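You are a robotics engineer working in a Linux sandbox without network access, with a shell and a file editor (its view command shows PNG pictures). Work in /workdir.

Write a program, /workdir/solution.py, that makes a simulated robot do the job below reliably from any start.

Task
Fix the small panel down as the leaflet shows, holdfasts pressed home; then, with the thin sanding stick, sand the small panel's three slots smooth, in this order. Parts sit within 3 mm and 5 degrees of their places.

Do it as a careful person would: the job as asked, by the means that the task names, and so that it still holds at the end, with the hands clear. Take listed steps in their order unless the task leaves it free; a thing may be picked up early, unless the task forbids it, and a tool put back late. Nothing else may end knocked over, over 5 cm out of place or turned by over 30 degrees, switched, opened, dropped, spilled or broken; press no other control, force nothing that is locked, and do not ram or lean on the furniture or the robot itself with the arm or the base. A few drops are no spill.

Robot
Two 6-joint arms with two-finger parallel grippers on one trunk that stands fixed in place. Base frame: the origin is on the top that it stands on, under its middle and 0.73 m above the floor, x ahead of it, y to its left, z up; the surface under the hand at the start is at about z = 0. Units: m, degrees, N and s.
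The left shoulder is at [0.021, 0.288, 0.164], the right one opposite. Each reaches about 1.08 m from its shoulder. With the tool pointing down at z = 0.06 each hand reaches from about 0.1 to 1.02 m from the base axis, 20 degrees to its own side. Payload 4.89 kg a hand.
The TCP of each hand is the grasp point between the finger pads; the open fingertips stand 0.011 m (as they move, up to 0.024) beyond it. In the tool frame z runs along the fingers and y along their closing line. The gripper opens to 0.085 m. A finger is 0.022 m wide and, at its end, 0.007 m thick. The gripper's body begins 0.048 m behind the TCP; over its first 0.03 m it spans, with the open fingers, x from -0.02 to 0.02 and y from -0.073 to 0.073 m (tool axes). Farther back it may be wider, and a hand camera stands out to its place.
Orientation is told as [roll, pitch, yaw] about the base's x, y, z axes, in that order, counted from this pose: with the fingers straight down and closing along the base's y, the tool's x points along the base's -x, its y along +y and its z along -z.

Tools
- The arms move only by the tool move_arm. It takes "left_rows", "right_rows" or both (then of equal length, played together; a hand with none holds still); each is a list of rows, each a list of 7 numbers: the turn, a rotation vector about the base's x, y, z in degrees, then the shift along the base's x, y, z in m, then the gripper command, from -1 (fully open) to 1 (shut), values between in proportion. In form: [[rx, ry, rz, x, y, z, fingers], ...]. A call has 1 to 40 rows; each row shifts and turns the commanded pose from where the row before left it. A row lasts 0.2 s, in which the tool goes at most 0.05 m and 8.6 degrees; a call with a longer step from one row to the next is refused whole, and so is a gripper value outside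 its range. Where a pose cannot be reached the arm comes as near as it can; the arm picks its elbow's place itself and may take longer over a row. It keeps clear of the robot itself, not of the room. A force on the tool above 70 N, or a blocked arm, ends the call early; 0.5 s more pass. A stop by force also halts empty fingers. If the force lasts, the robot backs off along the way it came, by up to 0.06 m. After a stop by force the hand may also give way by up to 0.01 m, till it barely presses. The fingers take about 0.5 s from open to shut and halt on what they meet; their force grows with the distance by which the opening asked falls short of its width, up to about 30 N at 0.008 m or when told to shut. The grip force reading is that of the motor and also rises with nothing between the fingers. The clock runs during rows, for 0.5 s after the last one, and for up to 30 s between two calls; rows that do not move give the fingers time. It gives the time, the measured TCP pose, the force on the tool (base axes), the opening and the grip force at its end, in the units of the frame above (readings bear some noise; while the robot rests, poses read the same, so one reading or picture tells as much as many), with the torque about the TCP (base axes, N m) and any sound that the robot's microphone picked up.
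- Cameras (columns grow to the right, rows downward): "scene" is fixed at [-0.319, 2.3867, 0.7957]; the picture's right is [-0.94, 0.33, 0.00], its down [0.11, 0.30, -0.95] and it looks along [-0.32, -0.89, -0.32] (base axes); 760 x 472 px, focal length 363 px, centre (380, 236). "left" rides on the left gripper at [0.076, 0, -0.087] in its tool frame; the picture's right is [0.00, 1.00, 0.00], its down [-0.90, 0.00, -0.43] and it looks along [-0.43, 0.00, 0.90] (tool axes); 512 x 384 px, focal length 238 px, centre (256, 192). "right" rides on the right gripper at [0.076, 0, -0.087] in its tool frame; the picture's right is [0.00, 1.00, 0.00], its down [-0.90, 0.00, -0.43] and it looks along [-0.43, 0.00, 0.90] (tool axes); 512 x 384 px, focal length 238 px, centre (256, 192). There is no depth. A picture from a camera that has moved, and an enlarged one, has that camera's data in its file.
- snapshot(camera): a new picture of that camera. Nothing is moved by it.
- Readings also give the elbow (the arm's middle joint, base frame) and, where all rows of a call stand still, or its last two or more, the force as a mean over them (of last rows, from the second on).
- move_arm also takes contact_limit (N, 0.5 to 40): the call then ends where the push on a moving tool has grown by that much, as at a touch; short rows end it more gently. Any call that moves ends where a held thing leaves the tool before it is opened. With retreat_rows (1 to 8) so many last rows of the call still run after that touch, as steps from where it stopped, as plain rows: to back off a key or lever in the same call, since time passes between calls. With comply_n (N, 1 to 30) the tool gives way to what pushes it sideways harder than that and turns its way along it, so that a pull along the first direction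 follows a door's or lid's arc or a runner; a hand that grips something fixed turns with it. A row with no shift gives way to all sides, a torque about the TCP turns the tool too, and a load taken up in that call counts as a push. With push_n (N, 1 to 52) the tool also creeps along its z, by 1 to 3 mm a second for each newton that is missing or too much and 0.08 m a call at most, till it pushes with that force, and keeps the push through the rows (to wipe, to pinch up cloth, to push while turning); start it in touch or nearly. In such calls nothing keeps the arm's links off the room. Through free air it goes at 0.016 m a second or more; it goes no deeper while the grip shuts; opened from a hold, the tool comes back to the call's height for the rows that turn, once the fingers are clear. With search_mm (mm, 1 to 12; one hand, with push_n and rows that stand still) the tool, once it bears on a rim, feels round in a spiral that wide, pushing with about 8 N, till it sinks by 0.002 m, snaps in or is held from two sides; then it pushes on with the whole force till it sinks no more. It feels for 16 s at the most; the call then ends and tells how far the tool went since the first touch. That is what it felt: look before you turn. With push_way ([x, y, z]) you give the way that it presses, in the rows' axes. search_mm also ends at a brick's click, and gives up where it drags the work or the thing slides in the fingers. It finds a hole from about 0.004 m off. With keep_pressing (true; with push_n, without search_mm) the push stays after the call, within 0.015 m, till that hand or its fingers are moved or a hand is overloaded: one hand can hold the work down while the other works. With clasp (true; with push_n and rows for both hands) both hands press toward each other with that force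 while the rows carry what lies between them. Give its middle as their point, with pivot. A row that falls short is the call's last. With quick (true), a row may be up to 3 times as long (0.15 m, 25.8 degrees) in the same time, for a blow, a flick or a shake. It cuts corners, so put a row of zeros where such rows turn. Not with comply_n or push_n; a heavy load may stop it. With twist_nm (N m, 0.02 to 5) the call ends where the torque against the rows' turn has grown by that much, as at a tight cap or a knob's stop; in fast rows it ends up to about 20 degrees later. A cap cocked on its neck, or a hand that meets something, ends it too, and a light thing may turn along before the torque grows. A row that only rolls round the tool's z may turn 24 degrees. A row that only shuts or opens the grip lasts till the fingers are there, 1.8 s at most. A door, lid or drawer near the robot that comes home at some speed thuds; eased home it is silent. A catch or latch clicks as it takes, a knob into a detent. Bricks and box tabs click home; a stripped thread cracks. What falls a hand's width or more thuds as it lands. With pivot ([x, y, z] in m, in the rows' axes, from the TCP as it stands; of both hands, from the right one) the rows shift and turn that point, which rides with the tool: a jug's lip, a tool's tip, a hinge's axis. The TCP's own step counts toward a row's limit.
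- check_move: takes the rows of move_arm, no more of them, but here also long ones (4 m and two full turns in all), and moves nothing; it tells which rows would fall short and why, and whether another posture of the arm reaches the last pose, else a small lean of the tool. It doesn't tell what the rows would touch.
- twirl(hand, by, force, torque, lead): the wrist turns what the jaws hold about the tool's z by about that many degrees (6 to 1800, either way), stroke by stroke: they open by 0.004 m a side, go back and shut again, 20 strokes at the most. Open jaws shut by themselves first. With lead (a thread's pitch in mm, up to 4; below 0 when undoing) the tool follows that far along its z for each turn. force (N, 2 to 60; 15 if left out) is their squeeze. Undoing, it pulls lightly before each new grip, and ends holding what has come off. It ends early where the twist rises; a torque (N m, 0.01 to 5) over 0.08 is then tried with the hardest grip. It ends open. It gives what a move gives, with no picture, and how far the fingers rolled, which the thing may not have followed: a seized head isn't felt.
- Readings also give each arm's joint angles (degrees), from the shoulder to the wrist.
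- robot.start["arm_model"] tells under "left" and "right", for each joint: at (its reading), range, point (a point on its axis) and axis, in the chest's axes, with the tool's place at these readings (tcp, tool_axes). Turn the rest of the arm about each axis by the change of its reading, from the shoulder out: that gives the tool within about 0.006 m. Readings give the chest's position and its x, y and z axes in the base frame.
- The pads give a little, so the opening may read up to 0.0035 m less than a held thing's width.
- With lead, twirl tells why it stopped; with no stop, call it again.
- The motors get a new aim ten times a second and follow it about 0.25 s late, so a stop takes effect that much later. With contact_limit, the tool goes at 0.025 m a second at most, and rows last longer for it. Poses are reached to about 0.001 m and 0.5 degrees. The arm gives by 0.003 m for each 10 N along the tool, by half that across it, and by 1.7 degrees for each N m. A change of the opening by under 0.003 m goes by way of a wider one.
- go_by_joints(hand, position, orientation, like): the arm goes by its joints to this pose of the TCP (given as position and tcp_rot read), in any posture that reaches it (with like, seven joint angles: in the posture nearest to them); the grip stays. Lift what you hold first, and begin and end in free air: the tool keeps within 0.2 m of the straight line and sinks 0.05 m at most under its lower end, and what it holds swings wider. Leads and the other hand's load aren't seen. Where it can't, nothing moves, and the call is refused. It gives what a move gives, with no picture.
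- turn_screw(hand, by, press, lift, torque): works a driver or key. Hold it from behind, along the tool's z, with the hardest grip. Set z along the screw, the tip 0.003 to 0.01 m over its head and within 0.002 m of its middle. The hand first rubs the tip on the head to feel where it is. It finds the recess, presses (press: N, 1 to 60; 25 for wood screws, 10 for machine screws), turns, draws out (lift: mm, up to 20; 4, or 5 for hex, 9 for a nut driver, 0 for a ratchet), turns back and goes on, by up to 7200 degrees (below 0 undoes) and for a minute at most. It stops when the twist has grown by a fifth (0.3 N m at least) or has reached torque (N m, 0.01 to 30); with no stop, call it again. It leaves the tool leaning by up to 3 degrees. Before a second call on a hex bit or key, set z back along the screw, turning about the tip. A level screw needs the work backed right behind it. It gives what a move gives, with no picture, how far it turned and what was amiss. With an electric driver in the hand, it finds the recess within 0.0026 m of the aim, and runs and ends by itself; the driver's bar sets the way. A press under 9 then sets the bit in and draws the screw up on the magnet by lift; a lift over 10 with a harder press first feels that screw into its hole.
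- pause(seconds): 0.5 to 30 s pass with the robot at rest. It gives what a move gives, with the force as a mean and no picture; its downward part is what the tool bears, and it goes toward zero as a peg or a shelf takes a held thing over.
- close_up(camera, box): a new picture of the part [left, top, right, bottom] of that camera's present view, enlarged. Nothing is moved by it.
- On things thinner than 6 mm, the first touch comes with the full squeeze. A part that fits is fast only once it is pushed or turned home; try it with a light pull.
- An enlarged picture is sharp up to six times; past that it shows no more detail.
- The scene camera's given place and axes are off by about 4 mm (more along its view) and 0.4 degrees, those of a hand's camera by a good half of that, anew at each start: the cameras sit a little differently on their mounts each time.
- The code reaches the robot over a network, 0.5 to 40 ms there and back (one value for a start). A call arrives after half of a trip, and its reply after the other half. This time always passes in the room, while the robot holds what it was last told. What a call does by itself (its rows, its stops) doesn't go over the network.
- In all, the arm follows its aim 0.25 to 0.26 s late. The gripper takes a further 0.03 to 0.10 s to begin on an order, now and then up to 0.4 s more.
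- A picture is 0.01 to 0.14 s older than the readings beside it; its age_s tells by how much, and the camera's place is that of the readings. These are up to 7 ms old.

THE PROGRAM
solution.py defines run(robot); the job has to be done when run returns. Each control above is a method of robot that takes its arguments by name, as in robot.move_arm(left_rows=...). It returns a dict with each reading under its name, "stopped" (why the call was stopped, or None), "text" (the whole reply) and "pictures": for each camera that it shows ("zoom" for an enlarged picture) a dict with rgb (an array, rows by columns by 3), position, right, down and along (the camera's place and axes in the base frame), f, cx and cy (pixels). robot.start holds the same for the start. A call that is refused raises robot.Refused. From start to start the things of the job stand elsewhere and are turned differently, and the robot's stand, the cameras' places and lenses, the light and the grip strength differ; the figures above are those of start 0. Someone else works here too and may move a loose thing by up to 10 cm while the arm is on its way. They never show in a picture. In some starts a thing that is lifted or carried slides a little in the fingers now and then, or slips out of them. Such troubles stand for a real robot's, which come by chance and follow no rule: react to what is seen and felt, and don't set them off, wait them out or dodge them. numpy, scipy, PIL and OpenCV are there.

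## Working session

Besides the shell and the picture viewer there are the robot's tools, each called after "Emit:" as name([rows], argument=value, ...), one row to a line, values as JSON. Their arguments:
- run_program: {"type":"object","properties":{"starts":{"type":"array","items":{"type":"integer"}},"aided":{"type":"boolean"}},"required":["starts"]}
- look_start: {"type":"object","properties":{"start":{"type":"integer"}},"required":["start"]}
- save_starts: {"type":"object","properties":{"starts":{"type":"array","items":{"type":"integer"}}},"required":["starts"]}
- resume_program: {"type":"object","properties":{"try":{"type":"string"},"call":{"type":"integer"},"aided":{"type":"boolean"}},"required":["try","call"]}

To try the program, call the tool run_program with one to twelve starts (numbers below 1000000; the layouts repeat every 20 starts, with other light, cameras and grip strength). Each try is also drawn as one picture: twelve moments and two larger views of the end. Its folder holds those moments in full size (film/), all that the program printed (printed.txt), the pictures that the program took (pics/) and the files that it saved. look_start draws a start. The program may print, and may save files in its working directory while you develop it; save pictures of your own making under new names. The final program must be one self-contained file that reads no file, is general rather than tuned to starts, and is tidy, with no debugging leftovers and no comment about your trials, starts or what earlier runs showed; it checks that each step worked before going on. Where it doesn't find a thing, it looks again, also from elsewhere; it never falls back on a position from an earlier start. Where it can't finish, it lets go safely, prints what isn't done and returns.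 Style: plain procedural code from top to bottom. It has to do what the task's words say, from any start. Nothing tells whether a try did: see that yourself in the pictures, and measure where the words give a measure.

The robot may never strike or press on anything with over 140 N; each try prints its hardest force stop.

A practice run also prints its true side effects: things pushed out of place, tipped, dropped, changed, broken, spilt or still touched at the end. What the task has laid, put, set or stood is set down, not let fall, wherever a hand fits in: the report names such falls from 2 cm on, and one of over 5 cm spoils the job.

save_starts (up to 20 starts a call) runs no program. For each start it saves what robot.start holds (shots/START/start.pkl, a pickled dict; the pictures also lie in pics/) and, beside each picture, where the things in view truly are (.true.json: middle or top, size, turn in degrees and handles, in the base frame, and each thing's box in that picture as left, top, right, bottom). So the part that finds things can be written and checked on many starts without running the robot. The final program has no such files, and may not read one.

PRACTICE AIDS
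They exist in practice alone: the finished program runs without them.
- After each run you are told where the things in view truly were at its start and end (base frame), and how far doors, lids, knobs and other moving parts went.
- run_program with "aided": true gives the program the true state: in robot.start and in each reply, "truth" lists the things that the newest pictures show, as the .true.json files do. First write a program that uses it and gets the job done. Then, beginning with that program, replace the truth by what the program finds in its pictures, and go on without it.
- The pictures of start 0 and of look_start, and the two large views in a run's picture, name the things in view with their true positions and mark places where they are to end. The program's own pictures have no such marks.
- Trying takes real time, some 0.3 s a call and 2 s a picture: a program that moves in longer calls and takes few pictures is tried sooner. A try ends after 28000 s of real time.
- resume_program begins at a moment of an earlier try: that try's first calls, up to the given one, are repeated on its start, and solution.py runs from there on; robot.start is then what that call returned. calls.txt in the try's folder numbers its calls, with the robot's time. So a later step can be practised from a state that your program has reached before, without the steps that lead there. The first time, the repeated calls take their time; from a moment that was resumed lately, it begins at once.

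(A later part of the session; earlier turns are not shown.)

View /workdir/v/a.png

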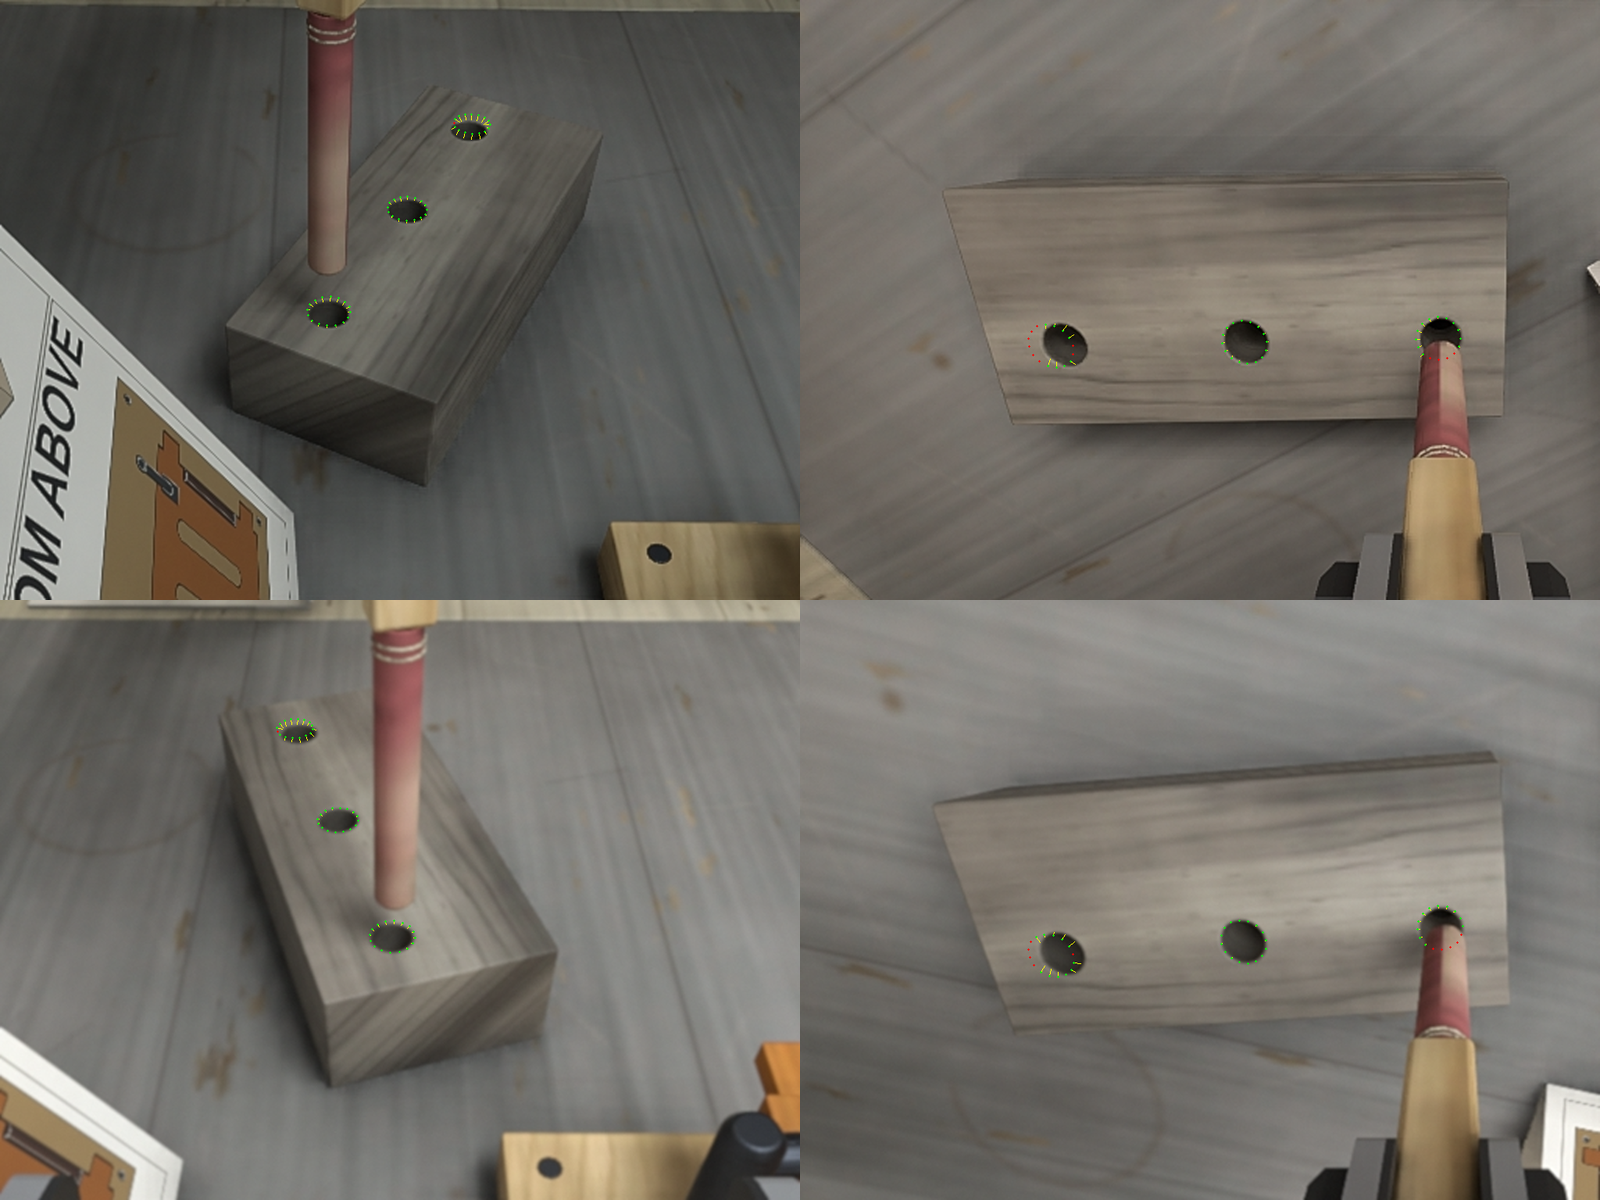

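```bash
cd /workdir && wc -l src/*.py && cat src/1_shapes.py src/2_arm.py
```

```text
  136 src/1_shapes.py
  261 src/2_arm.py
  347 src/3_vision.py
  154 src/4_survey.py
  378 src/5_handling.py
  294 src/6_job.py
 1570 total
"""Fix the small panel down on the base board as the leaflet shows, then sand its three slots.

Poses are 4 x 4 matrices in the base frame; lengths are in metres, angles in degrees.
"""
import itertools

import cv2
import numpy as np
from scipy.ndimage import gaussian_filter1d
from scipy.optimize import least_squares
from scipy.spatial import ConvexHull
from scipy.spatial.transform import Rotation

HANDS = ("left", "right")
SIDE = {"left": 1, "right": -1}
OTHER = {"left": "right", "right": "left"}
S = {}  # what the program knows: robot, newest readings, camera mounts, things, loads


# ---------------------------------------------------------------- poses

def shift(x=0.0, y=0.0, z=0.0):
    pose = np.eye(4)
    pose[:3, 3] = x, y, z
    return pose


def turn(x=0.0, y=0.0, z=0.0):
    """Pose for a rotation vector in degrees."""
    pose = np.eye(4)
    pose[:3, :3] = Rotation.from_rotvec([x, y, z], degrees=True).as_matrix()
    return pose


def inverse(pose):
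    return np.linalg.inv(pose)


def apply(pose, points):
    return np.asarray(points, float) @ pose[:3, :3].T + pose[:3, 3]


def unit(vector):
    return np.asarray(vector, float) / np.linalg.norm(vector)


def heading(pose):
    return np.degrees(np.arctan2(pose[1, 0], pose[0, 0]))


def difference(a, b):
    """Rotation vector and shift, in base axes, that lead from pose a to pose b."""
    return Rotation.from_matrix(b[:3, :3] @ a[:3, :3].T).as_rotvec(degrees=True), b[:3, 3] - a[:3, 3]


def apart(a, b):
    """Distance and angle between two poses."""
    angle, way = difference(a, b)
    return np.linalg.norm(way), np.linalg.norm(angle)


DOWN = turn(y=180)  # fingers straight down, closing along y


# ---------------------------------------------------------------- shapes, as lists of convex parts

def box(xs, ys, zs):
    return np.array(list(itertools.product(xs, ys, zs)), float)


def rod(start, end, radius, end_radius=None):
    start, end = np.array(start, float), np.array(end, float)
    along = unit(end - start)
    across = unit(np.cross(along, [0, 1, 0]))
    angles = np.arange(16)[:, None] * np.pi / 8
    ring = np.cos(angles) * across + np.sin(angles) * np.cross(along, across)
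    return np.vstack([start + radius * ring, end + (end_radius or radius) * ring])


# The board's frame lies in its top, x pointing away from the robot. Blocks and panel have their
# origin in the middle of their underside; a holdfast and the stick at their lower tip.
BOARD_HEIGHT, BLOCK_HEIGHT, PANEL_HEIGHT, STAND_HEIGHT = 0.025, 0.05, 0.02, 0.05
PINS = [(x, y) for x in (-0.07, 0.03) for y in (-0.109, 0.109)]
SCREWS = [(x, y) for x in (-0.105, 0.105) for y in (-0.155, 0.155)]
HOLES = [(0.0818, -0.099), (0.0818, 0.099)]
WORK_X = -0.02
SLOTS, SLOT_HALF_WIDTH, SLOT_HALF_LENGTH = (-0.066, 0.0, 0.066), 0.011, 0.0425
SHANK_LENGTH, SHANK_RADIUS, PAD_HEIGHT = 0.123, 0.0065, 0.091
BALANCE = {"holdfast": 0.072, "stick": 0.108}  # they balance about this far from their tips
STICK_LENGTH, PAPER_LENGTH, PAPER_RADIUS = 0.2, 0.09, 0.0075
STAND_HOLES = [(-0.075, 0.0125), (0.0, 0.0125), (0.075, 0.0125)]

PARTS = {
    "board": [box((-0.12, 0.12), (-0.17, 0.17), (-BOARD_HEIGHT, 0))]
             + [rod((x, y, 0), (x, y, 0.02), 0.006) for x, y in PINS],
    "block": [box((-0.08, 0.08), (-0.028, 0.028), (0, BLOCK_HEIGHT)),
              np.vstack([box((-0.042, 0.042), (0.012, 0.028), (BLOCK_HEIGHT, 0.059)),
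                         box((-0.039, 0.039), (0.0155, 0.0245), (0.064,))])],
    "panel": [box((s * 0.0425, s * 0.0805), (-0.135, 0.135), (0, PANEL_HEIGHT)) for s in (-1, 1)]
             + [box((s * 0.0495, s * 0.0735), (-0.159, 0.159), (0.005, 0.015)) for s in (-1, 1)]
             + [box((-0.0425, 0.0425), (y - 0.022, y + 0.022), (0, PANEL_HEIGHT))
                for y in (-0.099, -0.033, 0.033, 0.099)],
    "holdfast": [np.vstack([rod((0, 0, 0), (0, 0, 0.004), 0.0045, SHANK_RADIUS),
                            rod((0, 0, 0.12), (0, 0, SHANK_LENGTH), SHANK_RADIUS, 0.0045)]),
                 rod((0, 0, 0.1135), (-0.016, 0, 0.115), 0.005),
                 rod((-0.016, 0, 0.115), (-0.031, 0, 0.1095), 0.005),
                 rod((-0.031, 0, 0.1095), (-0.04, 0, 0.098), 0.005),
                 box((-0.053, -0.029), (-0.01, 0.01), (PAD_HEIGHT, PAD_HEIGHT + 0.005))],
    "stick": [box((-0.009, 0.009), (-0.0075, 0.0075), (PAPER_LENGTH, STICK_LENGTH)),
              rod((0, 0, 0), (0, 0, PAPER_LENGTH), PAPER_RADIUS)],
    "stand": [box((-0.1, 0.1), (-0.045, 0.045), (0, STAND_HEIGHT))],
    "leaflet": [np.vstack([box((-0.0965, 0.0965), (-0.21, 0.21), (0,)), box((0.057,), (-0.21, 0.21), (0.265,))])],
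}
FACES = {kind: [np.unique(ConvexHull(part).equations.round(6), axis=0) for part in parts]
         for kind, parts in PARTS.items()}


def kind_of(name):
    return name.split()[0]


def depth_outside(kind, points):
    """How far points, in a thing's own frame, lie outside it."""
    return np.min([(points @ faces[:, :3].T + faces[:, 3]).max(-1) for faces in FACES[kind]], axis=0)


def skin(kind):
    """Points spread over a thing's surface."""
    corners = np.vstack(PARTS[kind])
    axes = [np.linspace(a, b, int((b - a) / 0.012) + 2) for a, b in zip(corners.min(0), corners.max(0))]
    grid = box(*axes)
    shanks = [np.linspace(part[:16].mean(0), part[-16:].mean(0), 12) for part in PARTS[kind] if len(part) >= 32]
    return np.vstack([corners, grid[abs(depth_outside(kind, grid)) < 0.002]] + shanks)


SKIN = {kind: skin(kind) for kind in ("block", "panel", "holdfast", "stick")}


# ---------------------------------------------------------------- the robot's own shape

OPEN = 0.085
WALL_X = 0.745
CAMERA_AT = np.array([0.076, 0.0, -0.087])


def fingertip(width):
    """How far the fingertips stand beyond the TCP at this opening."""
    return np.sqrt(0.0575 ** 2 - (width / 2 - 0.0055) ** 2) - 0.033


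def chain(start, end, radius, count):
    return np.column_stack([np.linspace(start, end, count), np.full(count, radius)])


def gripper_balls(width):
    """Balls (x, y, z, radius) that fill the gripper, in the tool frame."""
    tip, half = fingertip(width), width / 2
    balls = [chain((0, 0, -0.115), (0, 0, -0.19), 0.04, 4), chain((0, -0.015, -0.071), (0, 0.015, -0.071), 0.023, 3),
             [[-0.042, 0, -0.102, 0.025], [0.081, 0, -0.098, 0.021], [0.052, 0, -0.115, 0.012]]]
    for s in (-1, 1):
        pad = s * (half + 0.004)
        balls += [chain((x, pad, tip - 0.004), (x, pad, tip - 0.034), 0.004, 6) for x in (-0.007, 0, 0.007)]
        balls += [chain((0, s * (half + 0.007), tip - 0.012), (0, s * (half + 0.007), tip - 0.034), 0.007, 3),
                  chain((0, s * (half + 0.016), tip - 0.05), (0, s * (0.046 + half / 4), -0.078), 0.017, 4),
                  chain((0, s * (half + 0.008), tip - 0.055), (0, s * 0.013, -0.078), 0.018, 3)]
    return np.vstack(balls)


def arm_plane(hand, position, along):
    """Wrist centre, the arm's forward and inward directions and the axis of its second wrist joint."""
    wrist = position - 0.242 * along
    out = (wrist - S["shoulder"][hand])[:2]
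    bearing = np.arctan2(out[1], out[0]) + SIDE[hand] * np.arcsin(0.134 / max(np.linalg.norm(out), 0.135))
    forward = np.array([np.cos(bearing), np.sin(bearing), 0])
    inward = SIDE[hand] * np.array([np.sin(bearing), -np.cos(bearing), 0])
    return wrist, forward, inward, SIDE[hand] * unit(np.cross(inward, along))


def wrist_roll(hand, pose):
    """The last joint's angle at this tool pose."""
    axis = arm_plane(hand, pose[:3, 3], pose[:3, 2])[3]
    return SIDE[hand] * np.degrees(np.arctan2(-axis @ pose[:3, 1], -axis @ pose[:3, 0]))


def pose_with_roll(hand, position, along, roll):
    axis = arm_plane(hand, position, along)[3]
    pose = shift(*position)
    pose[:3, :3] = np.column_stack([-axis, np.cross(axis, along), along])
    return pose @ turn(z=-SIDE[hand] * roll)


def arm_balls(hand, pose, width):
    """Balls that fill the hand and forearm, balls that fill the rest, and whether the joints allow the pose."""
    along, shoulder = pose[:3, 2], S["shoulder"][hand]
    wrist, forward, inward, axis = arm_plane(hand, pose[:3, 3], along)
    second = wrist - 0.1 * axis
    first = second - 0.127 * inward
    out, up = (first - shoulder) @ forward, first[2] - shoulder[2]
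    bend = np.arccos(np.clip((out ** 2 + up ** 2 - 0.425 ** 2 - 0.392 ** 2) / (2 * 0.425 * 0.392), -1, 1))
    lean = np.arctan2(out, up) - np.arctan2(0.392 * np.sin(bend), 0.425 + 0.392 * np.cos(bend))
    elbow = shoulder + 0.425 * (np.sin(lean) * forward + [0, 0, np.cos(lean)])
    nod = np.degrees(lean + bend + np.arctan2(axis[2], axis @ forward))
    allowed = (15 < np.degrees(bend) < 161 and -60 < nod < 265 and abs(along @ inward) < 0.94
               and abs(wrist_roll(hand, pose)) < 173 and np.linalg.norm((wrist - shoulder)[:2]) > 0.17)
    gripper = gripper_balls(width)
    gripper[:, :3] = apply(pose, gripper[:, :3])
    outer = np.vstack([gripper, chain(wrist + 0.03 * along, wrist - 0.03 * along, 0.044, 3),
                       chain(second - 0.025 * axis, wrist, 0.043, 5), chain(first - 0.02 * inward, second, 0.044, 6),
                       chain(first, elbow, 0.042, 12)])
    cap = [[*(shoulder + 0.19 * inward + 0.04 * (np.cos(a) * forward + [0, 0, np.sin(a)])), 0.026] for a in np.arange(10) * np.pi / 5]
    inner = np.vstack([chain(shoulder * [1, 1, 0], shoulder, 0.07, 4), cap,
                       chain(shoulder, shoulder + 0.16 * inward, 0.064, 5),
                       chain(shoulder + 0.138 * inward, elbow + 0.138 * inward, 0.052, 11),
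                       chain(elbow, elbow + 0.16 * inward, 0.06, 5)])
    return outer, inner, allowed


MAST = chain((0, 0, 0), (-0.04, 0, 0.9), 0.05, 20)


def gap(balls, others):
    return (np.linalg.norm(balls[:, None, :3] - others[:, :3], axis=2) - balls[:, 3:] - others[:, 3]).min()


def room_around(balls, ignore):
    """The least distance from these balls to the things on the bench and to the wall."""
    room = WALL_X - (balls[:, 0] + balls[:, 3]).max()
    for name, pose in S["things"].items():
        near = balls[np.linalg.norm(balls[:, :3] - pose[:3, 3], axis=1) < 0.45]
        if name not in ignore and len(near):
            room = min(room, (depth_outside(kind_of(name), apply(inverse(pose), near[:, :3])) - near[:, 3]).min())
    return room


def robot_balls(hand):
    return np.vstack(arm_balls(hand, tool_pose(hand), grip_width(hand))[:2])


def clearance(hand, pose, width, ignore=(), load=None, other=None):
    """The least distance that an arm and its load (name, pose in the hand) would keep from everything.
    The places of fingers and load are known better than the arm's, so their distances count for more."""
    outer, inner, allowed = arm_balls(hand, pose, width)
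    if not allowed:
        return -1.0
    other = robot_balls(OTHER[hand]) if other is None else other
    fingers, bulky = outer[outer[:, 3] < 0.01], outer[outer[:, 3] > 0.01]
    room = min(3 * room_around(fingers, ignore), room_around(bulky, ignore), (bulky[:, 2] - bulky[:, 3]).min(),
               gap(bulky[:-6], inner) - 0.01, gap(bulky, MAST), gap(np.vstack([bulky, inner]), other) - 0.01)
    if load:
        points = apply(pose @ load[1], SKIN[kind_of(load[0])])
        points = np.column_stack([points, np.zeros(len(points))])
        room = min(room, 2 * room_around(points, ignore), 2 * points[:, 2].min(),
                   gap(points[::3], np.vstack([inner, MAST, other[other[:, 3] > 0.01]])) - 0.01)
    return room


# ---------------------------------------------------------------- moving

class Trouble(Exception):
    """A step did not go as it should."""


def call(control, **arguments):
    try:
        reply = getattr(S["robot"], control)(**arguments)
    except S["robot"].Refused as why:
        raise Trouble(f"the robot refused a call: {why}")
    if "left_position" in reply:
        S["now"] = reply
    return reply


def tool_pose(hand):
    pose = shift(*S["now"][hand + "_position"])
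    pose[:3, :3] = Rotation.from_euler("xyz", S["now"][hand + "_tcp_rot"], degrees=True).as_matrix()
    return pose @ DOWN


def grip_width(hand):
    return S["now"][hand + "_grip_width"]


def force(hand):
    return np.array(S["now"][hand + "_contact_force"])


def rows_through(hand, start, poses):
    fingers = 1 - S["opening"][hand] / (OPEN / 2)
    return [[*map(float, np.concatenate(difference(a, b))), fingers] for a, b in zip([start] + poses, poses)]


def play(hand, poses, rest=0, **options):
    """Takes the tool through these poses, one row each, then rests for some rows."""
    rows = rows_through(hand, tool_pose(hand), poses + poses[-1:] * rest)
    for first in range(0, len(rows), 40):
        reply = call("move_arm", **{hand + "_rows": rows[first:first + 40]}, **options)
        log("   ", hand, len(rows), options, tool_pose(hand)[:3, 3], "F", force(hand), "w", grip_width(hand), [line for line in reply["text"].split("\n") if not line.startswith(("clock", "left", "right", "chest"))] or "")
        if reply["stopped"]:
            break
    return reply


def line(start, goal, step=0.02):
    """Poses along the straight way from start to goal."""
    angle, way = difference(start, goal)
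    count = int(max(np.linalg.norm(way) / step, np.linalg.norm(angle) / 5)) + 1
    return [shift(*(start[:3, 3] + way * t)) @ turn(*(angle * t)) @ shift(*-start[:3, 3]) @ start
            for t in np.arange(1, count + 1) / count]


def sweep(hand, start, goal):
    """Poses along the straight way from start to goal, with the wrist turning within its range."""
    rolls = wrist_roll(hand, start), wrist_roll(hand, goal)
    count = int(max(np.divide(apart(start, goal), (0.035, 7.5)).max(), abs(rolls[0] - rolls[1]) / 7.5)) + 1
    while count < 200:
        poses = [pose_with_roll(hand, (1 - t) * start[:3, 3] + t * goal[:3, 3],
                                unit((1 - t) * start[:3, 2] + t * goal[:3, 2]), (1 - t) * rolls[0] + t * rolls[1])
                 for t in np.arange(1, count + 1) / count]
        excess = max(np.divide(apart(a, b), (0.035, 7.5)).max() for a, b in zip([start] + poses, poses))
        if excess <= 1:
            return poses
        count = int(count * excess) + 1
    return None


def set_opening(hand, width):
    S["opening"][hand] = width
    play(hand, [tool_pose(hand)], rest=3)
    return grip_width(hand)


def settle(hand, goal, tolerance=0.0005):
    """A short straight move, corrected until the readings agree with the goal."""
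    for _ in range(4):
        reply = play(hand, line(tool_pose(hand), goal), rest=2)
        if reply["stopped"] or np.less(apart(tool_pose(hand), goal), (tolerance, 0.25)).all():
            break
    return reply


def raised(pose, height):
    return shift(z=max(height - pose[2, 3], 0)) @ pose


def way_out(pose, is_free):
    """A pose close by that can be reached from this one, and from which the hand can rise."""
    for distance, rise, bearing in [(0, 0, 0), *itertools.product((0.04, 0.08, 0.13), (0.03, 0.005), (0, 1, -1, 2, -2))]:
        out = shift(distance * np.cos(bearing * np.pi / 4), distance * np.sin(bearing * np.pi / 4), rise) @ pose
        if is_free(line(pose, out) + line(out, raised(out, 0.24), 0.03)):
            return out
    return pose


def routes(hand, start, goal, is_free):
    """Ways from start to goal, the low and direct ones first."""
    roll = (wrist_roll(hand, start) + wrist_roll(hand, goal)) / 2
    middle = (start[1, 3] + goal[1, 3]) / 2
    first, last = way_out(start, is_free), way_out(goal, is_free)
    for via in (None, (0.34, middle), (0.42, middle), (0.38, start[1, 3]), (0.36, 0.3 * SIDE[hand]), (0.25, 0.0)):
        for height in (0, 0.1, 0.13, 0.16, 0.19, 0.22, 0.25, 0.28, 0.31, 0.35, 0.41):
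            if 0 < height <= min(start[2, 3], goal[2, 3]):
                continue
            stops = [start, first, raised(first, height), raised(last, height), last, goal]
            if via:
                place = np.array([*via, max(height, (start[2, 3] + goal[2, 3]) / 2)])
                stops.insert(3, pose_with_roll(hand, place, np.array([0, 0, -1.0]), roll))
            legs = [sweep(hand, a, b) for a, b in zip(stops, stops[1:]) if not np.allclose(a, b)]
            if None not in legs:
                yield sum(legs, []) or [goal]


def within_reach(hand, poses):
    rows = rows_through(hand, tool_pose(hand), poses[::-(len(poses) // 40 + 1)][::-1])
    return hand + " hand would fall short" not in call("check_move", **{hand + "_rows": rows})


def travel(hand, goal):
    """Takes a hand to a pose by a way that keeps clear of everything."""
    start, other = tool_pose(hand), robot_balls(OTHER[hand])

    def room(pose):
        return clearance(hand, pose, grip_width(hand), load=S["load"][hand], other=other)

    def is_free(poses):
        """Near the two ends, the way need not be roomier than they are."""
        return all(room(pose) > min([margin] + [there - 0.003 + growth * apart(pose, end)[0] for end, there in ends]) for pose in poses)

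    ends = [(end, room(end)) for end in (start, goal)]
    for margin, growth in ((0.03, 0.25), (0.015, 0.1), (0.005, 0.03)):
        for poses in routes(hand, start, goal, is_free):
            if is_free(poses) and within_reach(hand, poses):
                log("travel", hand, goal[:3, 3], "margin", margin, "rows", len(poses), "top", max(p[2, 3] for p in poses), "ends", ends[0][1], ends[1][1])
                stopped = play(hand, poses, rest=2)["stopped"]
                if stopped or not np.less(apart(tool_pose(hand), goal), (0.012, 4)).all():
                    raise Trouble(f"the {hand} hand did not get through: {stopped or 'it fell short'}")
                return
    raise Trouble(f"the {hand} hand has no free way")
```

```bash
cd /workdir && cat src/3_vision.py
```

```text
# ---------------------------------------------------------------- pictures

# For each kind: weights on log red, green and blue that make it stand out, and its usual contrast in them.
# Only differences within one picture are used, so exposure and colour cast drop out.
TINTS = {"board": ((0, 2, -1), 0.45), "block": ((1, -1.6, 0.6), 0.11), "panel": ((1, 0, -1), 0.4),
         "holdfast": ((-1.5, 0, 0.5), 0.55), "stick": ((1, 0, -1), 0.25), "stand": ((0.5, 0.5, 0), 0.5),
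         "paper": ((1, -1.6, 0.6), 0.3), "leaflet": ((0, 0, 1), 0.25)}
# Dark round marks on a thing: x, y, z, radius.
MARKS = {"board": [(x, y, 0.0005, 0.0041) for x, y in SCREWS] + [(x, y, 0, 0.0077) for x, y in HOLES],
         "stand": [(x, y, STAND_HEIGHT, 0.0085) for x, y in STAND_HOLES[1:]]}


def tint_of(kind, colours):
    weights, contrast = TINTS[kind]
    return colours @ np.float32(weights) / contrast


def camera_frame(hand, raw):
    """A picture's camera pose. Its place is taken from the tool's reading, which is the truer one."""
    pose = shift(*apply(tool_pose(hand), CAMERA_AT))
    pose[:3, :3] = Rotation.from_matrix(np.column_stack([raw["right"], raw["down"], raw["along"]])).as_matrix()
    return pose


def camera_pose(picture):
    return picture["given"] @ S["mount"][picture["hand"]]


def project(picture, points, camera=None):
    local = apply(inverse(camera_pose(picture) if camera is None else camera), points)
    return local[..., :2] / np.maximum(local[..., 2:], 0.005) * picture["f"] + picture["centre"]


def sample(image, pixels):
    pixels = np.asarray(pixels, np.float32)
    return cv2.remap(image, pixels[..., 0], pixels[..., 1], cv2.INTER_LINEAR, borderValue=0)


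def prepare(hand, raw):
    """A picture's log colours and camera, and a mask of the pixels that the robot does not fill."""
    picture = {"hand": hand, "given": camera_frame(hand, raw), "f": raw["f"], "centre": np.array([raw["cx"], raw["cy"]]) - 0.5,
               "log": np.log(cv2.GaussianBlur(raw["rgb"].astype(np.float32), (0, 0), 0.6) + 8)}
    height, width = raw["rgb"].shape[:2]
    pixels = np.dstack(np.meshgrid(np.arange(1.5, width, 4), np.arange(1.5, height, 4)))
    rays = np.dstack([(pixels - picture["centre"]) / raw["f"], np.ones(pixels.shape[:2])])
    rays /= np.linalg.norm(rays, axis=2, keepdims=True)
    balls = np.vstack([robot_balls(h) for h in HANDS] + [MAST])
    centres = apply(inverse(camera_pose(picture)), balls[:, :3])
    tangents = (centres ** 2).sum(1) - (balls[:, 3] + 0.0015) ** 2
    ahead = (tangents > 0) & (centres[:, 2] > 0.015)
    free = ~(rays @ centres[ahead].T > np.sqrt(tangents[ahead])).any(2)
    picture["free"] = cv2.resize(free.astype(np.float32), (width, height))
    return picture


def look(hand, points=None):
    """A picture from a hand's camera, enlarged to the given points if there are any."""
    if points is not None:
        lens = S["lens"][hand]
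        pixels = project(lens, points, tool_pose(hand) @ lens["on tool"])
        low, high = np.clip([pixels.min(0), pixels.max(0)], 0, 2 * lens["centre"])
        size = np.array([4, 3]) * int(max(((high - low + 12) / [4, 3]).max(), 22))
        if size[0] < 1.7 * lens["centre"][0]:
            corner = np.clip((low + high - size) / 2, 0, 2 * lens["centre"] - size).astype(int)
            reply = call("close_up", camera=hand, box=[*map(int, corner), *map(int, corner + size)])
            return prepare(hand, reply["pictures"]["zoom"])
    return prepare(hand, call("snapshot", camera=hand)["pictures"][hand])


def corners(name, pose, margin=0.012):
    points = np.vstack(PARTS[kind_of(name)])
    return apply(pose, box(*zip(points.min(0) - margin, points.max(0) + margin)))


# ---------------------------------------------------------------- fitting a shape to pictures

def outline(kind, pose, picture, spacing=6.0):
    """Points of a thing's outline in a picture (in its own frame) and the outward directions in the picture."""
    points, normals, hulls = [], [], []
    for part in PARTS[kind][:1 if kind == "board" else None]:
        pixels = project(picture, apply(pose, part))
        hull = cv2.convexHull(pixels.astype(np.float32), returnPoints=False)[:, 0]
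        edges = pixels[np.roll(hull, -1)] - pixels[hull]
        lengths = np.linalg.norm(edges, axis=1)
        outward = edges[:, ::-1] * [1, -1] / np.maximum(lengths, 1e-9)[:, None]
        hulls.append((outward, (outward * pixels[hull]).sum(1)))
        ends = np.cumsum(lengths)
        places = np.linspace(0, ends[-1], int(min(ends[-1] / spacing, 250)) + 1, endpoint=False) + 0.5
        edge = np.searchsorted(ends, places) % len(hull)
        share = 1 - (ends[edge] - places)[:, None] / np.maximum(lengths[edge, None], 1e-9)
        points.append((1 - share) * part[hull[edge]] + share * part[np.roll(hull, -1)[edge]])
        normals.append(outward[edge])
    points, normals = np.vstack(points), np.vstack(normals)
    beyond = project(picture, apply(pose, points)) + 3 * normals
    bare = np.all([(beyond @ outward.T - offsets).max(1) > 1 for outward, offsets in hulls], axis=0) & (kind != "stand")
    points, normals = [points[bare]], [normals[bare]]
    angles = np.arange(16) * np.pi / 8
    for x, y, z, radius in MARKS.get(kind, ()):
        points.append(np.column_stack([x + radius * np.cos(angles), y + radius * np.sin(angles), np.full(16, z)]))
        pixels = project(picture, apply(pose, points[-1]))
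        inward = (np.roll(pixels, 1, axis=0) - np.roll(pixels, -1, axis=0))[:, ::-1] * [-1, 1]
        normals.append(inward / np.linalg.norm(inward, axis=1, keepdims=True))
    return np.vstack(points), np.vstack(normals)


def hidden(name, points, eye):
    """Which points another thing hides from the eye."""
    behind = np.zeros(len(points), bool)
    for other, pose in S["things"].items():
        if other != name and kind_of(other) != "holdfast":
            for faces in FACES[kind_of(other)]:
                near, far = (apply(inverse(pose), p) @ faces[:, :3].T + faces[:, 3] + 0.002 for p in (points, eye))
                cut = near / (near - far + 1e-12)
                behind |= np.where(far < near, cut, 0).max(1).clip(0.01) < np.where(far > near, cut, 1).min(1).clip(max=1)
    return behind


def find_edges(name, pose, picture, reach):
    """Looks across the expected outline for the thing's edge. Gives the outline points that are in view,
    their directions, the edge pixels, whether each is a clear edge, and metres per pixel."""
    kind = kind_of(name)
    points, normals = outline(kind, pose, picture)
    world = apply(pose, points)
    pixels, scale = project(picture, world), apply(inverse(camera_pose(picture)), world)[:, 2] / picture["f"]
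    if not len(points):
        return points, normals, pixels, np.zeros(0, bool), scale
    seen = (sample(picture["free"], pixels[:, None] + [[-4], [0], [4]] * normals[:, None]).min(1) > 0.99) & (scale > 0)
    seen &= ~hidden(name, world, camera_pose(picture)[:3, 3])
    points, normals, pixels, scale = points[seen], normals[seen], pixels[seen], scale[seen]
    if not len(points):
        return points, normals, pixels, np.zeros(0, bool), scale
    span = np.clip(reach / scale, 2.0, 40.0)[:, None]
    steps = np.arange(-int(span.max()) - 4, int(span.max()) + 4.1, 0.5)
    across = pixels[:, None] + steps[:, None] * normals[:, None]
    colours = np.mean([sample(picture["log"], across + side * normals[:, None, ::-1] * [1, -1]) for side in (-1.2, 0, 1.2)], 0)
    tint = tint_of(kind, colours)
    if kind == "stick":
        tint = np.where(points[:, 2:] < PAPER_LENGTH + 0.0005, tint_of("paper", colours), tint)
    fall = -gaussian_filter1d(tint, 3.0, axis=1, order=1) * 8
    sharp = np.linalg.norm(gaussian_filter1d(np.exp(colours), 1.6, axis=1, order=1), axis=2)
    usable = (abs(steps) <= span) & (sample(picture["free"], across) > 0.99)
    merit = np.clip(fall, 0, 0.6) * sharp * usable
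    peak = np.clip((merit * (1.3 - abs(steps) / span)).argmax(1), 1, len(steps) - 2)
    rows = np.arange(len(points))
    before, top, after = (sharp[rows, peak + k] for k in (-1, 0, 1))
    offset = steps[peak] + np.clip(0.25 * (after - before) / np.maximum(2 * top - before - after, 1e-6), -0.5, 0.5)
    return points, normals, pixels + offset[:, None] * normals, (fall[rows, peak] > 0.25) & (merit[rows, peak] > 0), scale


def nudge(numbers):
    return shift(*numbers[3:6]) @ turn(*numbers[:3])


def fit(name, pose, pictures, give, reach=0.008, pivot=None, calibrate=False):
    """Moves a pose until the thing's outline lies on the edges in the pictures. give tells how freely it may
    turn about and shift along the axes of pivot. Returns the pose and the share of the outline that agrees."""
    pivot = shift(*corners(name, pose).mean(0)) if pivot is None else pivot
    start, mounts = inverse(pivot) @ pose, dict(S["mount"])
    give = np.concatenate([give] + [[0.5] * 3 + [0.004] * 3] * (2 * calibrate) + [[0.3]])  # last: blur, in pixels
    numbers = np.zeros(len(give))

    def misses(scaled):
        moved = pivot @ nudge(scaled * give) @ start
        errors = [scaled * 0.6]
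        for picture, (points, normals, edges, clear, _) in zip(pictures, found):
            camera = picture["given"] @ mounts[picture["hand"]]
            if calibrate:
                camera = camera @ nudge((scaled * give)[6 + 6 * HANDS.index(picture["hand"]):])
            miss = ((project(picture, apply(moved, points[clear]), camera) - edges[clear]) * normals[clear]).sum(1)
            miss += scaled[-1] * give[-1]
            errors.append(np.sign(miss) * np.sqrt(np.log1p((miss / softness) ** 2)) * softness)
        return np.concatenate(errors)

    for share, softness in ((1.0, 4.0), (0.6, 2.0), (0.3, 1.0), (0.15, 0.6)):
        found = [find_edges(name, pose, picture, reach * share) for picture in pictures]
        numbers = least_squares(misses, numbers, max_nfev=12).x
        pose = pivot @ nudge(numbers * give) @ start
        for k, hand in enumerate(HANDS[:2 * calibrate]):
            S["mount"][hand] = mounts[hand] @ nudge((numbers * give)[6 + 6 * k:])
    return pose, agreement(name, pose, pictures)


def agreement(name, pose, pictures):
    """The share of a thing's outline, as far as it is in view, that lies on clear edges."""
    good, places = [], []
    for picture in pictures:
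        points, _, edges, clear, scale = find_edges(name, pose, picture, 0.0025)
        miss = np.linalg.norm(edges - project(picture, apply(pose, points)), axis=1)
        good.append(clear & (miss < np.maximum(1.2, 0.001 / scale)))
        places.append(points)
    good, hook = np.concatenate(good), np.vstack(places)[:, 0] < -0.01
    if kind_of(name) == "holdfast" and hook.sum() > 8:
        return np.sqrt(good[hook].mean() * good[~hook].sum() / ((~hook).sum() + 4))
    return good.sum() / (len(good) + 8)


def lip_outward(pose, pictures):
    """Of a block's two possible poses, the one whose lip lies on the sharper edges."""
    rim = np.vstack([np.linspace((-0.036, 0.012, 0.05), (0.036, 0.012, 0.05), 12),
                     np.linspace((-0.036, 0.0155, 0.064), (0.036, 0.0155, 0.064), 12)]
                    + [np.linspace((x, 0.014, 0.056), (x, 0.021, 0.056), 6) for x in (-0.042, 0.042)])
    choices, scores = (pose, pose @ turn(z=180)), np.zeros(2)
    for picture in pictures:
        sight = unit(camera_pose(picture)[:3, 3] - pose[:3, 3])
        pixels = np.array([project(picture, apply(choice, rim)) for choice in choices])
        slopes = cv2.dilate(np.linalg.norm(np.gradient(picture["log"][..., 0]), axis=0), np.ones((3, 3)))
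        seen = sample(picture["free"], pixels).min(0) > 0.99
        scores += (np.minimum(sample(slopes, pixels), 0.15) * seen).sum(1) * (1 - (sight @ pose[:3, 1]) ** 2) ** 12
    return choices[scores.argmax()]


ON_BENCH = (0.01, 0.01, 10, 0.02, 0.02, 0.00001)
ANY_WAY = (8, 8, 10, 0.02, 0.02, 0.008)


def upright(pose, within=3.0):
    return pose[2, 2] > np.cos(np.radians(within))


def freedom(kind, pose):
    """How a thing may differ from a pose: a thing that stands flat can only slide and turn."""
    if kind == "stick" and upright(pose):
        return 1, 1, 3, 0.003, 0.003, 0.0005
    return ON_BENCH if kind != "holdfast" and upright(pose, 0.5) else ANY_WAY


# ---------------------------------------------------------------- searching the bench

CELL = 0.003
MAP_X, MAP_Y = np.arange(-0.09, 0.81, CELL), np.arange(-0.99, 0.75, CELL)


def plan_view(kind, pictures, height):
    """How the kind's tint stands out on a level plane, averaged over the pictures that see each place."""
    places = np.dstack([*np.meshgrid(MAP_X, MAP_Y, indexing="ij"), np.full((len(MAP_X), len(MAP_Y)), height)])
    total, count = np.zeros(places.shape[:2], np.float32), np.zeros(places.shape[:2], np.float32)
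    for picture in pictures:
        pixels = project(picture, places)
        sight = places - camera_pose(picture)[:3, 3]
        weight = (sample(picture["free"], pixels) > 0.99) * (sight[..., 2] ** 2 / (sight ** 2).sum(2)) ** 6
        tint = tint_of(kind, picture["log"])
        tint -= np.median(tint[picture["free"] > 0.99])
        total += weight * sample(tint if kind == "stand" else np.maximum(tint, 0), pixels)
        count += weight
    return np.where(count > 0.003, total / np.maximum(count, 1e-6), np.nan).astype(np.float32)


def probes(kind, rest):
    """Pairs of places just inside and just outside the outline of a thing at rest, seen from above."""
    if kind == "leaflet":
        return [((-0.087, y), (-0.106, y)) for y in np.linspace(-0.2, 0.2, 24)]
    above = {"hand": "left", "given": shift(z=10) @ turn(x=180) @ inverse(S["mount"]["left"]), "f": 1e4, "centre": np.zeros(2)}
    points, normals = outline(kind, rest, above, {"board": 30, "panel": 30, "block": 14}.get(kind, 9))
    inner, outer = {"holdfast": (0.005, 0.007), "stand": (0.005, 0.008)}.get(kind, (0.006, 0.008))
    return [(point - inner * normal, point + outer * normal) for point, normal in zip(apply(rest, points)[:, :2], normals * [1, -1])]


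def search(kind, pictures, rest, height, headings, count):
    """The likeliest poses of a thing that rests in the given way with its outline at the given height."""
    view, margin = plan_view(kind, pictures, height), 75
    padded = np.pad(view, margin, constant_values=np.nan)
    best, best_heading = np.zeros(view.shape, np.float32), np.zeros(view.shape)
    pairs = np.array(probes(kind, rest))
    for angle in headings:
        score = np.zeros(view.shape, np.float32)
        for pair in np.rint(pairs @ turn(z=angle)[:2, :2].T / CELL).astype(int) + margin:
            inside, outside = (padded[i:i + view.shape[0], j:j + view.shape[1]] for i, j in pair)
            score += np.fmax(np.minimum(inside - outside, 1), -0.1)
        best_heading[score > best] = angle
        best = np.maximum(best, score)
    if kind not in ("board", "leaflet"):
        best[:, abs(MAP_Y - S["things"]["board"][1, 3]) > 0.68] = 0
    poses = []
    for _ in range(count):
        i, j = np.unravel_index(best.argmax(), best.shape)
        poses.append((best[i, j] / len(pairs), shift(MAP_X[i], MAP_Y[j]) @ turn(z=best_heading[i, j]) @ rest))
        best[max(i - 8, 0):i + 9, max(j - 8, 0):j + 9] = 0
    return poses


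def lying(kind, height):
    """The ways in which a holdfast or the stick lies on a level top: pose, outline height and headings."""
    middle = {"holdfast": shift(0.02, 0, -0.06), "stick": shift(z=-0.1)}[kind]
    turns = {"holdfast": (turn(x=90), turn(x=-90)), "stick": (turn(y=90),)}[kind]
    return [(shift(z=height + 0.008) @ way @ middle, height + 0.008, range(0, 360, 5)) for way in turns]


PANEL_TOP = BOARD_HEIGHT + BLOCK_HEIGHT + PANEL_HEIGHT
# For each kind: how many there may be, the least agreement, and its ways to rest, the usual ones first.
SOUGHT = {"board": (1, 0.5, [[(shift(z=BOARD_HEIGHT), BOARD_HEIGHT, range(-30, 31, 3))]]),
          "leaflet": (2, 0.45, [[(np.eye(4), 0.0, range(-30, 31, 3))]]),
          "stand": (1, 0.5, [[(np.eye(4), STAND_HEIGHT, range(0, 360, 4))]]),
          "panel": (1, 0.55, [[(shift(z=z), z + PANEL_HEIGHT, range(0, 180, 3))] for z in (0, 0.03, 0.075)]),
          "block": (2, 0.5, [[(shift(z=z), z + BLOCK_HEIGHT, range(0, 180, 5))] for z in (0, 0.025, 0.04)]),
          "holdfast": (2, 0.6, [lying("holdfast", 0) + lying("holdfast", BOARD_HEIGHT), lying("holdfast", PANEL_TOP)]),
          "stick": (1, 0.5, [lying("stick", z) for z in (0, BOARD_HEIGHT, PANEL_TOP)])}
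LOOSE_KINDS = ("stand", "panel", "block", "holdfast", "stick")


def stick_home(stand):
    return stand @ shift(*STAND_HOLES[0], 0.008) @ turn(z=90)


def refit(name, pose, pictures):
    kind = kind_of(name)
    pivot = pose if kind == "stick" and upright(pose) else None
    return fit(name, pose, pictures, freedom(kind, pose), pivot=pivot)


def overlap(kind, pose, other_kind, other_pose):
    """How deep a thing would stand inside another."""
    points = SKIN[kind] if kind in SKIN else np.vstack([PARTS[kind][0], PARTS[kind][0].mean(0)])
    return -depth_outside(other_kind, apply(inverse(other_pose) @ pose, points)).min()


def taken(kind, pose, depth):
    """Whether a known thing fills this place. Pins, holdfasts and the stick may stand in holes."""
    drilled = {"block": "board", "holdfast": "board", "stick": "stand"}.get(kind) if upright(pose, 10) else None
    return any(overlap(kind, pose, kind_of(name), there) > depth for name, there in S["things"].items() if name != drilled)


def guesses(kind, pictures):
    """Batches of poses in which a thing may be, the likeliest first."""
    if kind == "stick" and "stand" in S["things"]:
        yield [stick_home(S["things"]["stand"])]
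    for rests in SOUGHT[kind][2]:
        found = sorted((guess for rest in rests for guess in search(kind, pictures, *rest, 14)), key=lambda guess: -guess[0])
        yield [pose for _, pose in found if not taken(kind, pose, 0.018)][:8 if kind in ("holdfast", "leaflet") else 4]


def find(kind, pictures):
    """Seeks the things of a kind that aren't known yet. Tells whether all are known then."""
    wanted, least, _ = SOUGHT[kind]
    missing = [name for name in [kind, kind + " 2"][:wanted] if name not in S["things"]]
    for batch in guesses(kind, pictures) if missing else ():
        results = [refit(missing[0], pose, pictures) for pose in batch]
        if kind == "stand" and not S["stick taken"]:
            results = [(pose, np.sqrt(share * refit("stick", stick_home(pose), pictures)[1])) for pose, share in results]
        for pose, share in sorted(results, key=lambda result: -result[1]):
            log("  guess", kind, round(share, 2), taken(kind, pose, 0.004), corners(kind, pose).mean(0))
            if missing and share > least and not taken(kind, pose, 0.004):
                S["things"][missing.pop(0)] = lip_outward(pose, pictures) if kind == "block" else pose
        if not missing:
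            break
    return not missing
```

```bash
cd /workdir && cat src/4_survey.py
```

```text
# ---------------------------------------------------------------- where things belong

def named(kind):
    return [name for name in S["things"] if kind_of(name) == kind]


def work_frame():
    """The pose of the panel when it lies on the blocks."""
    return S["things"]["board"] @ shift(WORK_X, 0, BLOCK_HEIGHT)


def seats(kind):
    """The poses in which a part belongs on the board."""
    if kind == "block":
        return [work_frame() @ turn(z=angle) @ shift(0, PINS[1][1], -BLOCK_HEIGHT) for angle in (0, 180)]
    if kind == "panel":
        return [work_frame() @ turn(z=angle) for angle in (0, 180)]
    return [S["things"]["board"] @ shift(x, y, BLOCK_HEIGHT + PANEL_HEIGHT - PAD_HEIGHT) for x, y in HOLES]


def sits_at(pose, seat):
    return np.less(apart(pose, seat), (0.003, 4)).all()


def in_place(name):
    kind = kind_of(name)
    return kind in ("block", "panel", "holdfast") and any(sits_at(S["things"][name], seat) for seat in seats(kind))


def loose(kind):
    return [name for name in named(kind) if not in_place(name)]


def free_seats(kind):
    filled = [S["things"][name] for name in named(kind) if in_place(name)]
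    return [seat for seat in seats(kind) if all(apart(seat, pose)[0] > 0.02 for pose in filled)]


def over_board(name):
    """Whether any of a thing is on or over the board."""
    points = apply(inverse(S["things"]["board"]) @ S["things"][name], SKIN[kind_of(name)])
    return ((abs(points[:, :2]) < PARTS["board"][0].max(0)[:2] - 0.003).all(1) & (points[:, 2] > -0.005)).any()


# ---------------------------------------------------------------- looking about

def gaze(target, distance, yaw=0.0, slant=0.0):
    """The tool pose whose camera looks at a point from a distance, clear of the fingers."""
    return (shift(*target) @ turn(z=yaw) @ turn(y=slant) @ shift(z=distance)
            @ turn(y=11) @ DOWN @ shift(*-CAMERA_AT))


def parking(hand):
    return gaze((0.34, 0.48 * SIDE[hand], 0), 0.5)


def park(hand):
    S["opening"][hand] = S["opening"][hand] if S["load"][hand] else OPEN
    if apart(tool_pose(hand), parking(hand))[0] > 0.02:
        travel(hand, parking(hand))


def view_from(hand, pose, points=None):
    park(OTHER[hand])
    travel(hand, pose)
    return look(hand, points)


# Places from above which the bench is searched: a first round, and a second for what that did not find.
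ROUNDS = [[("left", 0.36, 0.42, 0), ("left", 0.24, 0.12, 0), ("left", 0.5, 0.08, 0), ("right", 0.45, -0.45, 0),
           ("right", 0.27, -0.33, 0), ("right", 0.19, -0.1, 0), ("right", 0.5, -0.17, 0)],
          [("right", 0.58, -0.33, 40), ("right", 0.36, -0.2, -40), ("right", 0.3, -0.55, -60), ("left", 0.17, 0.0, 0),
           ("left", 0.38, 0.2, 40), ("left", 0.55, 0.32, -40), ("left", 0.27, 0.5, 60)]]


def overview(places):
    return [view_from(hand, gaze((x, y, 0), 0.5, yaw)) for hand, x, y, yaw in places]


def calibrate(pictures):
    """Measures the board and how both cameras sit on their mounts, from several sides."""
    board = S["things"]["board"]
    close = [view_from(hand, gaze(board[:3, 3], 0.38, yaw, slant), corners("board", board))
             for hand in ("right", "left") for yaw, slant in ((-70, -22), (0, 12), (70, -22))]
    for _ in range(2):
        board, share = fit("board", board, pictures + close, ON_BENCH, calibrate=True)
    log("board", board[:3, 3], heading(board), share, [difference(np.eye(4), S["mount"][h]) for h in HANDS])
    if share < SOUGHT["board"][1]:
        raise Trouble("the board could not be measured")
    S["things"]["board"], S["calibrated"] = board, True
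    return close


def confirm(pictures):
    """Measures the loose things anew, and forgets those that the pictures no longer show."""
    for name, known in list(S["things"].items()):
        kind = kind_of(name)
        if kind in LOOSE_KINDS and name not in S["fast"] and not (kind == "block" and not loose("panel") and "panel" in S["things"]):
            pose, share = refit(name, known, pictures)
            log("confirm", name, round(share, 2), apart(pose, known))
            if share < SOUGHT[kind][1] + 0.05:
                del S["things"][name]
            elif not in_place(name) or apart(pose, known)[0] > 0.004:
                S["things"][name] = pose


def survey():
    """Finds everything on the bench."""
    pictures = []
    for places in ROUNDS:
        pictures += overview(places)
        if not find("board", pictures):
            continue
        if not S["calibrated"]:
            find("leaflet", pictures)
            calibrate(pictures)
        confirm(pictures)
        if all([find(kind, pictures) for kind in LOOSE_KINDS]):
            log("things", [(n, p[:3, 3].round(4), round(heading(p), 1), round(np.degrees(np.arccos(min(p[2, 2], 1))))) for n, p in S["things"].items()])
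            return
    missing = [kind for kind in ("board",) + LOOSE_KINDS if len(named(kind)) < SOUGHT[kind][0]]
    raise Trouble("not found: " + ", ".join(missing))


def begin(robot):
    start = robot.start
    S.update(robot=robot, now=start, things={}, fast=set(), calibrated=False, shoulder={}, lens={}, opening={}, load={}, mount={})
    S["failed grips"] = []
    S["stick taken"], S["rough"], S["smooth"], S["inspections"] = False, list(itertools.product(SLOTS, (-1, 1))), False, 0
    for hand in HANDS:
        raw = start["pictures"][hand]
        S["shoulder"][hand] = np.add(start["arm_model"][hand]["point"][0], start["chest position"])
        S["lens"][hand] = {"f": raw["f"], "centre": np.array([raw["cx"], raw["cy"]]),
                           "on tool": inverse(tool_pose(hand)) @ camera_frame(hand, raw)}
        S["opening"][hand], S["load"][hand], S["mount"][hand] = OPEN, None, np.eye(4)
    for hand in HANDS:
        play(hand, line(tool_pose(hand), raised(tool_pose(hand), 0.36)))


def side_views(hand):
    return [(distance, 90 * SIDE[hand] + yaw, slant) for yaw in (0, -15, 15, -35, 35, -60, 60)
            for slant in (55, 45, 35) for distance in (0.3, 0.38)]


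def watch(hand, points, views):
    """Takes a hand to the first of the views (distance, yaw, slant) from which it sees these points freely."""
    for view in views:
        pose = gaze(np.mean(points, axis=0), *view)
        if not hidden("", points, apply(pose, CAMERA_AT)).any() and clearance(hand, pose, OPEN) > 0.03:
            log("watch", hand, view)
            return travel(hand, pose)
    raise Trouble(f"the {hand} hand finds no place to look from")
```

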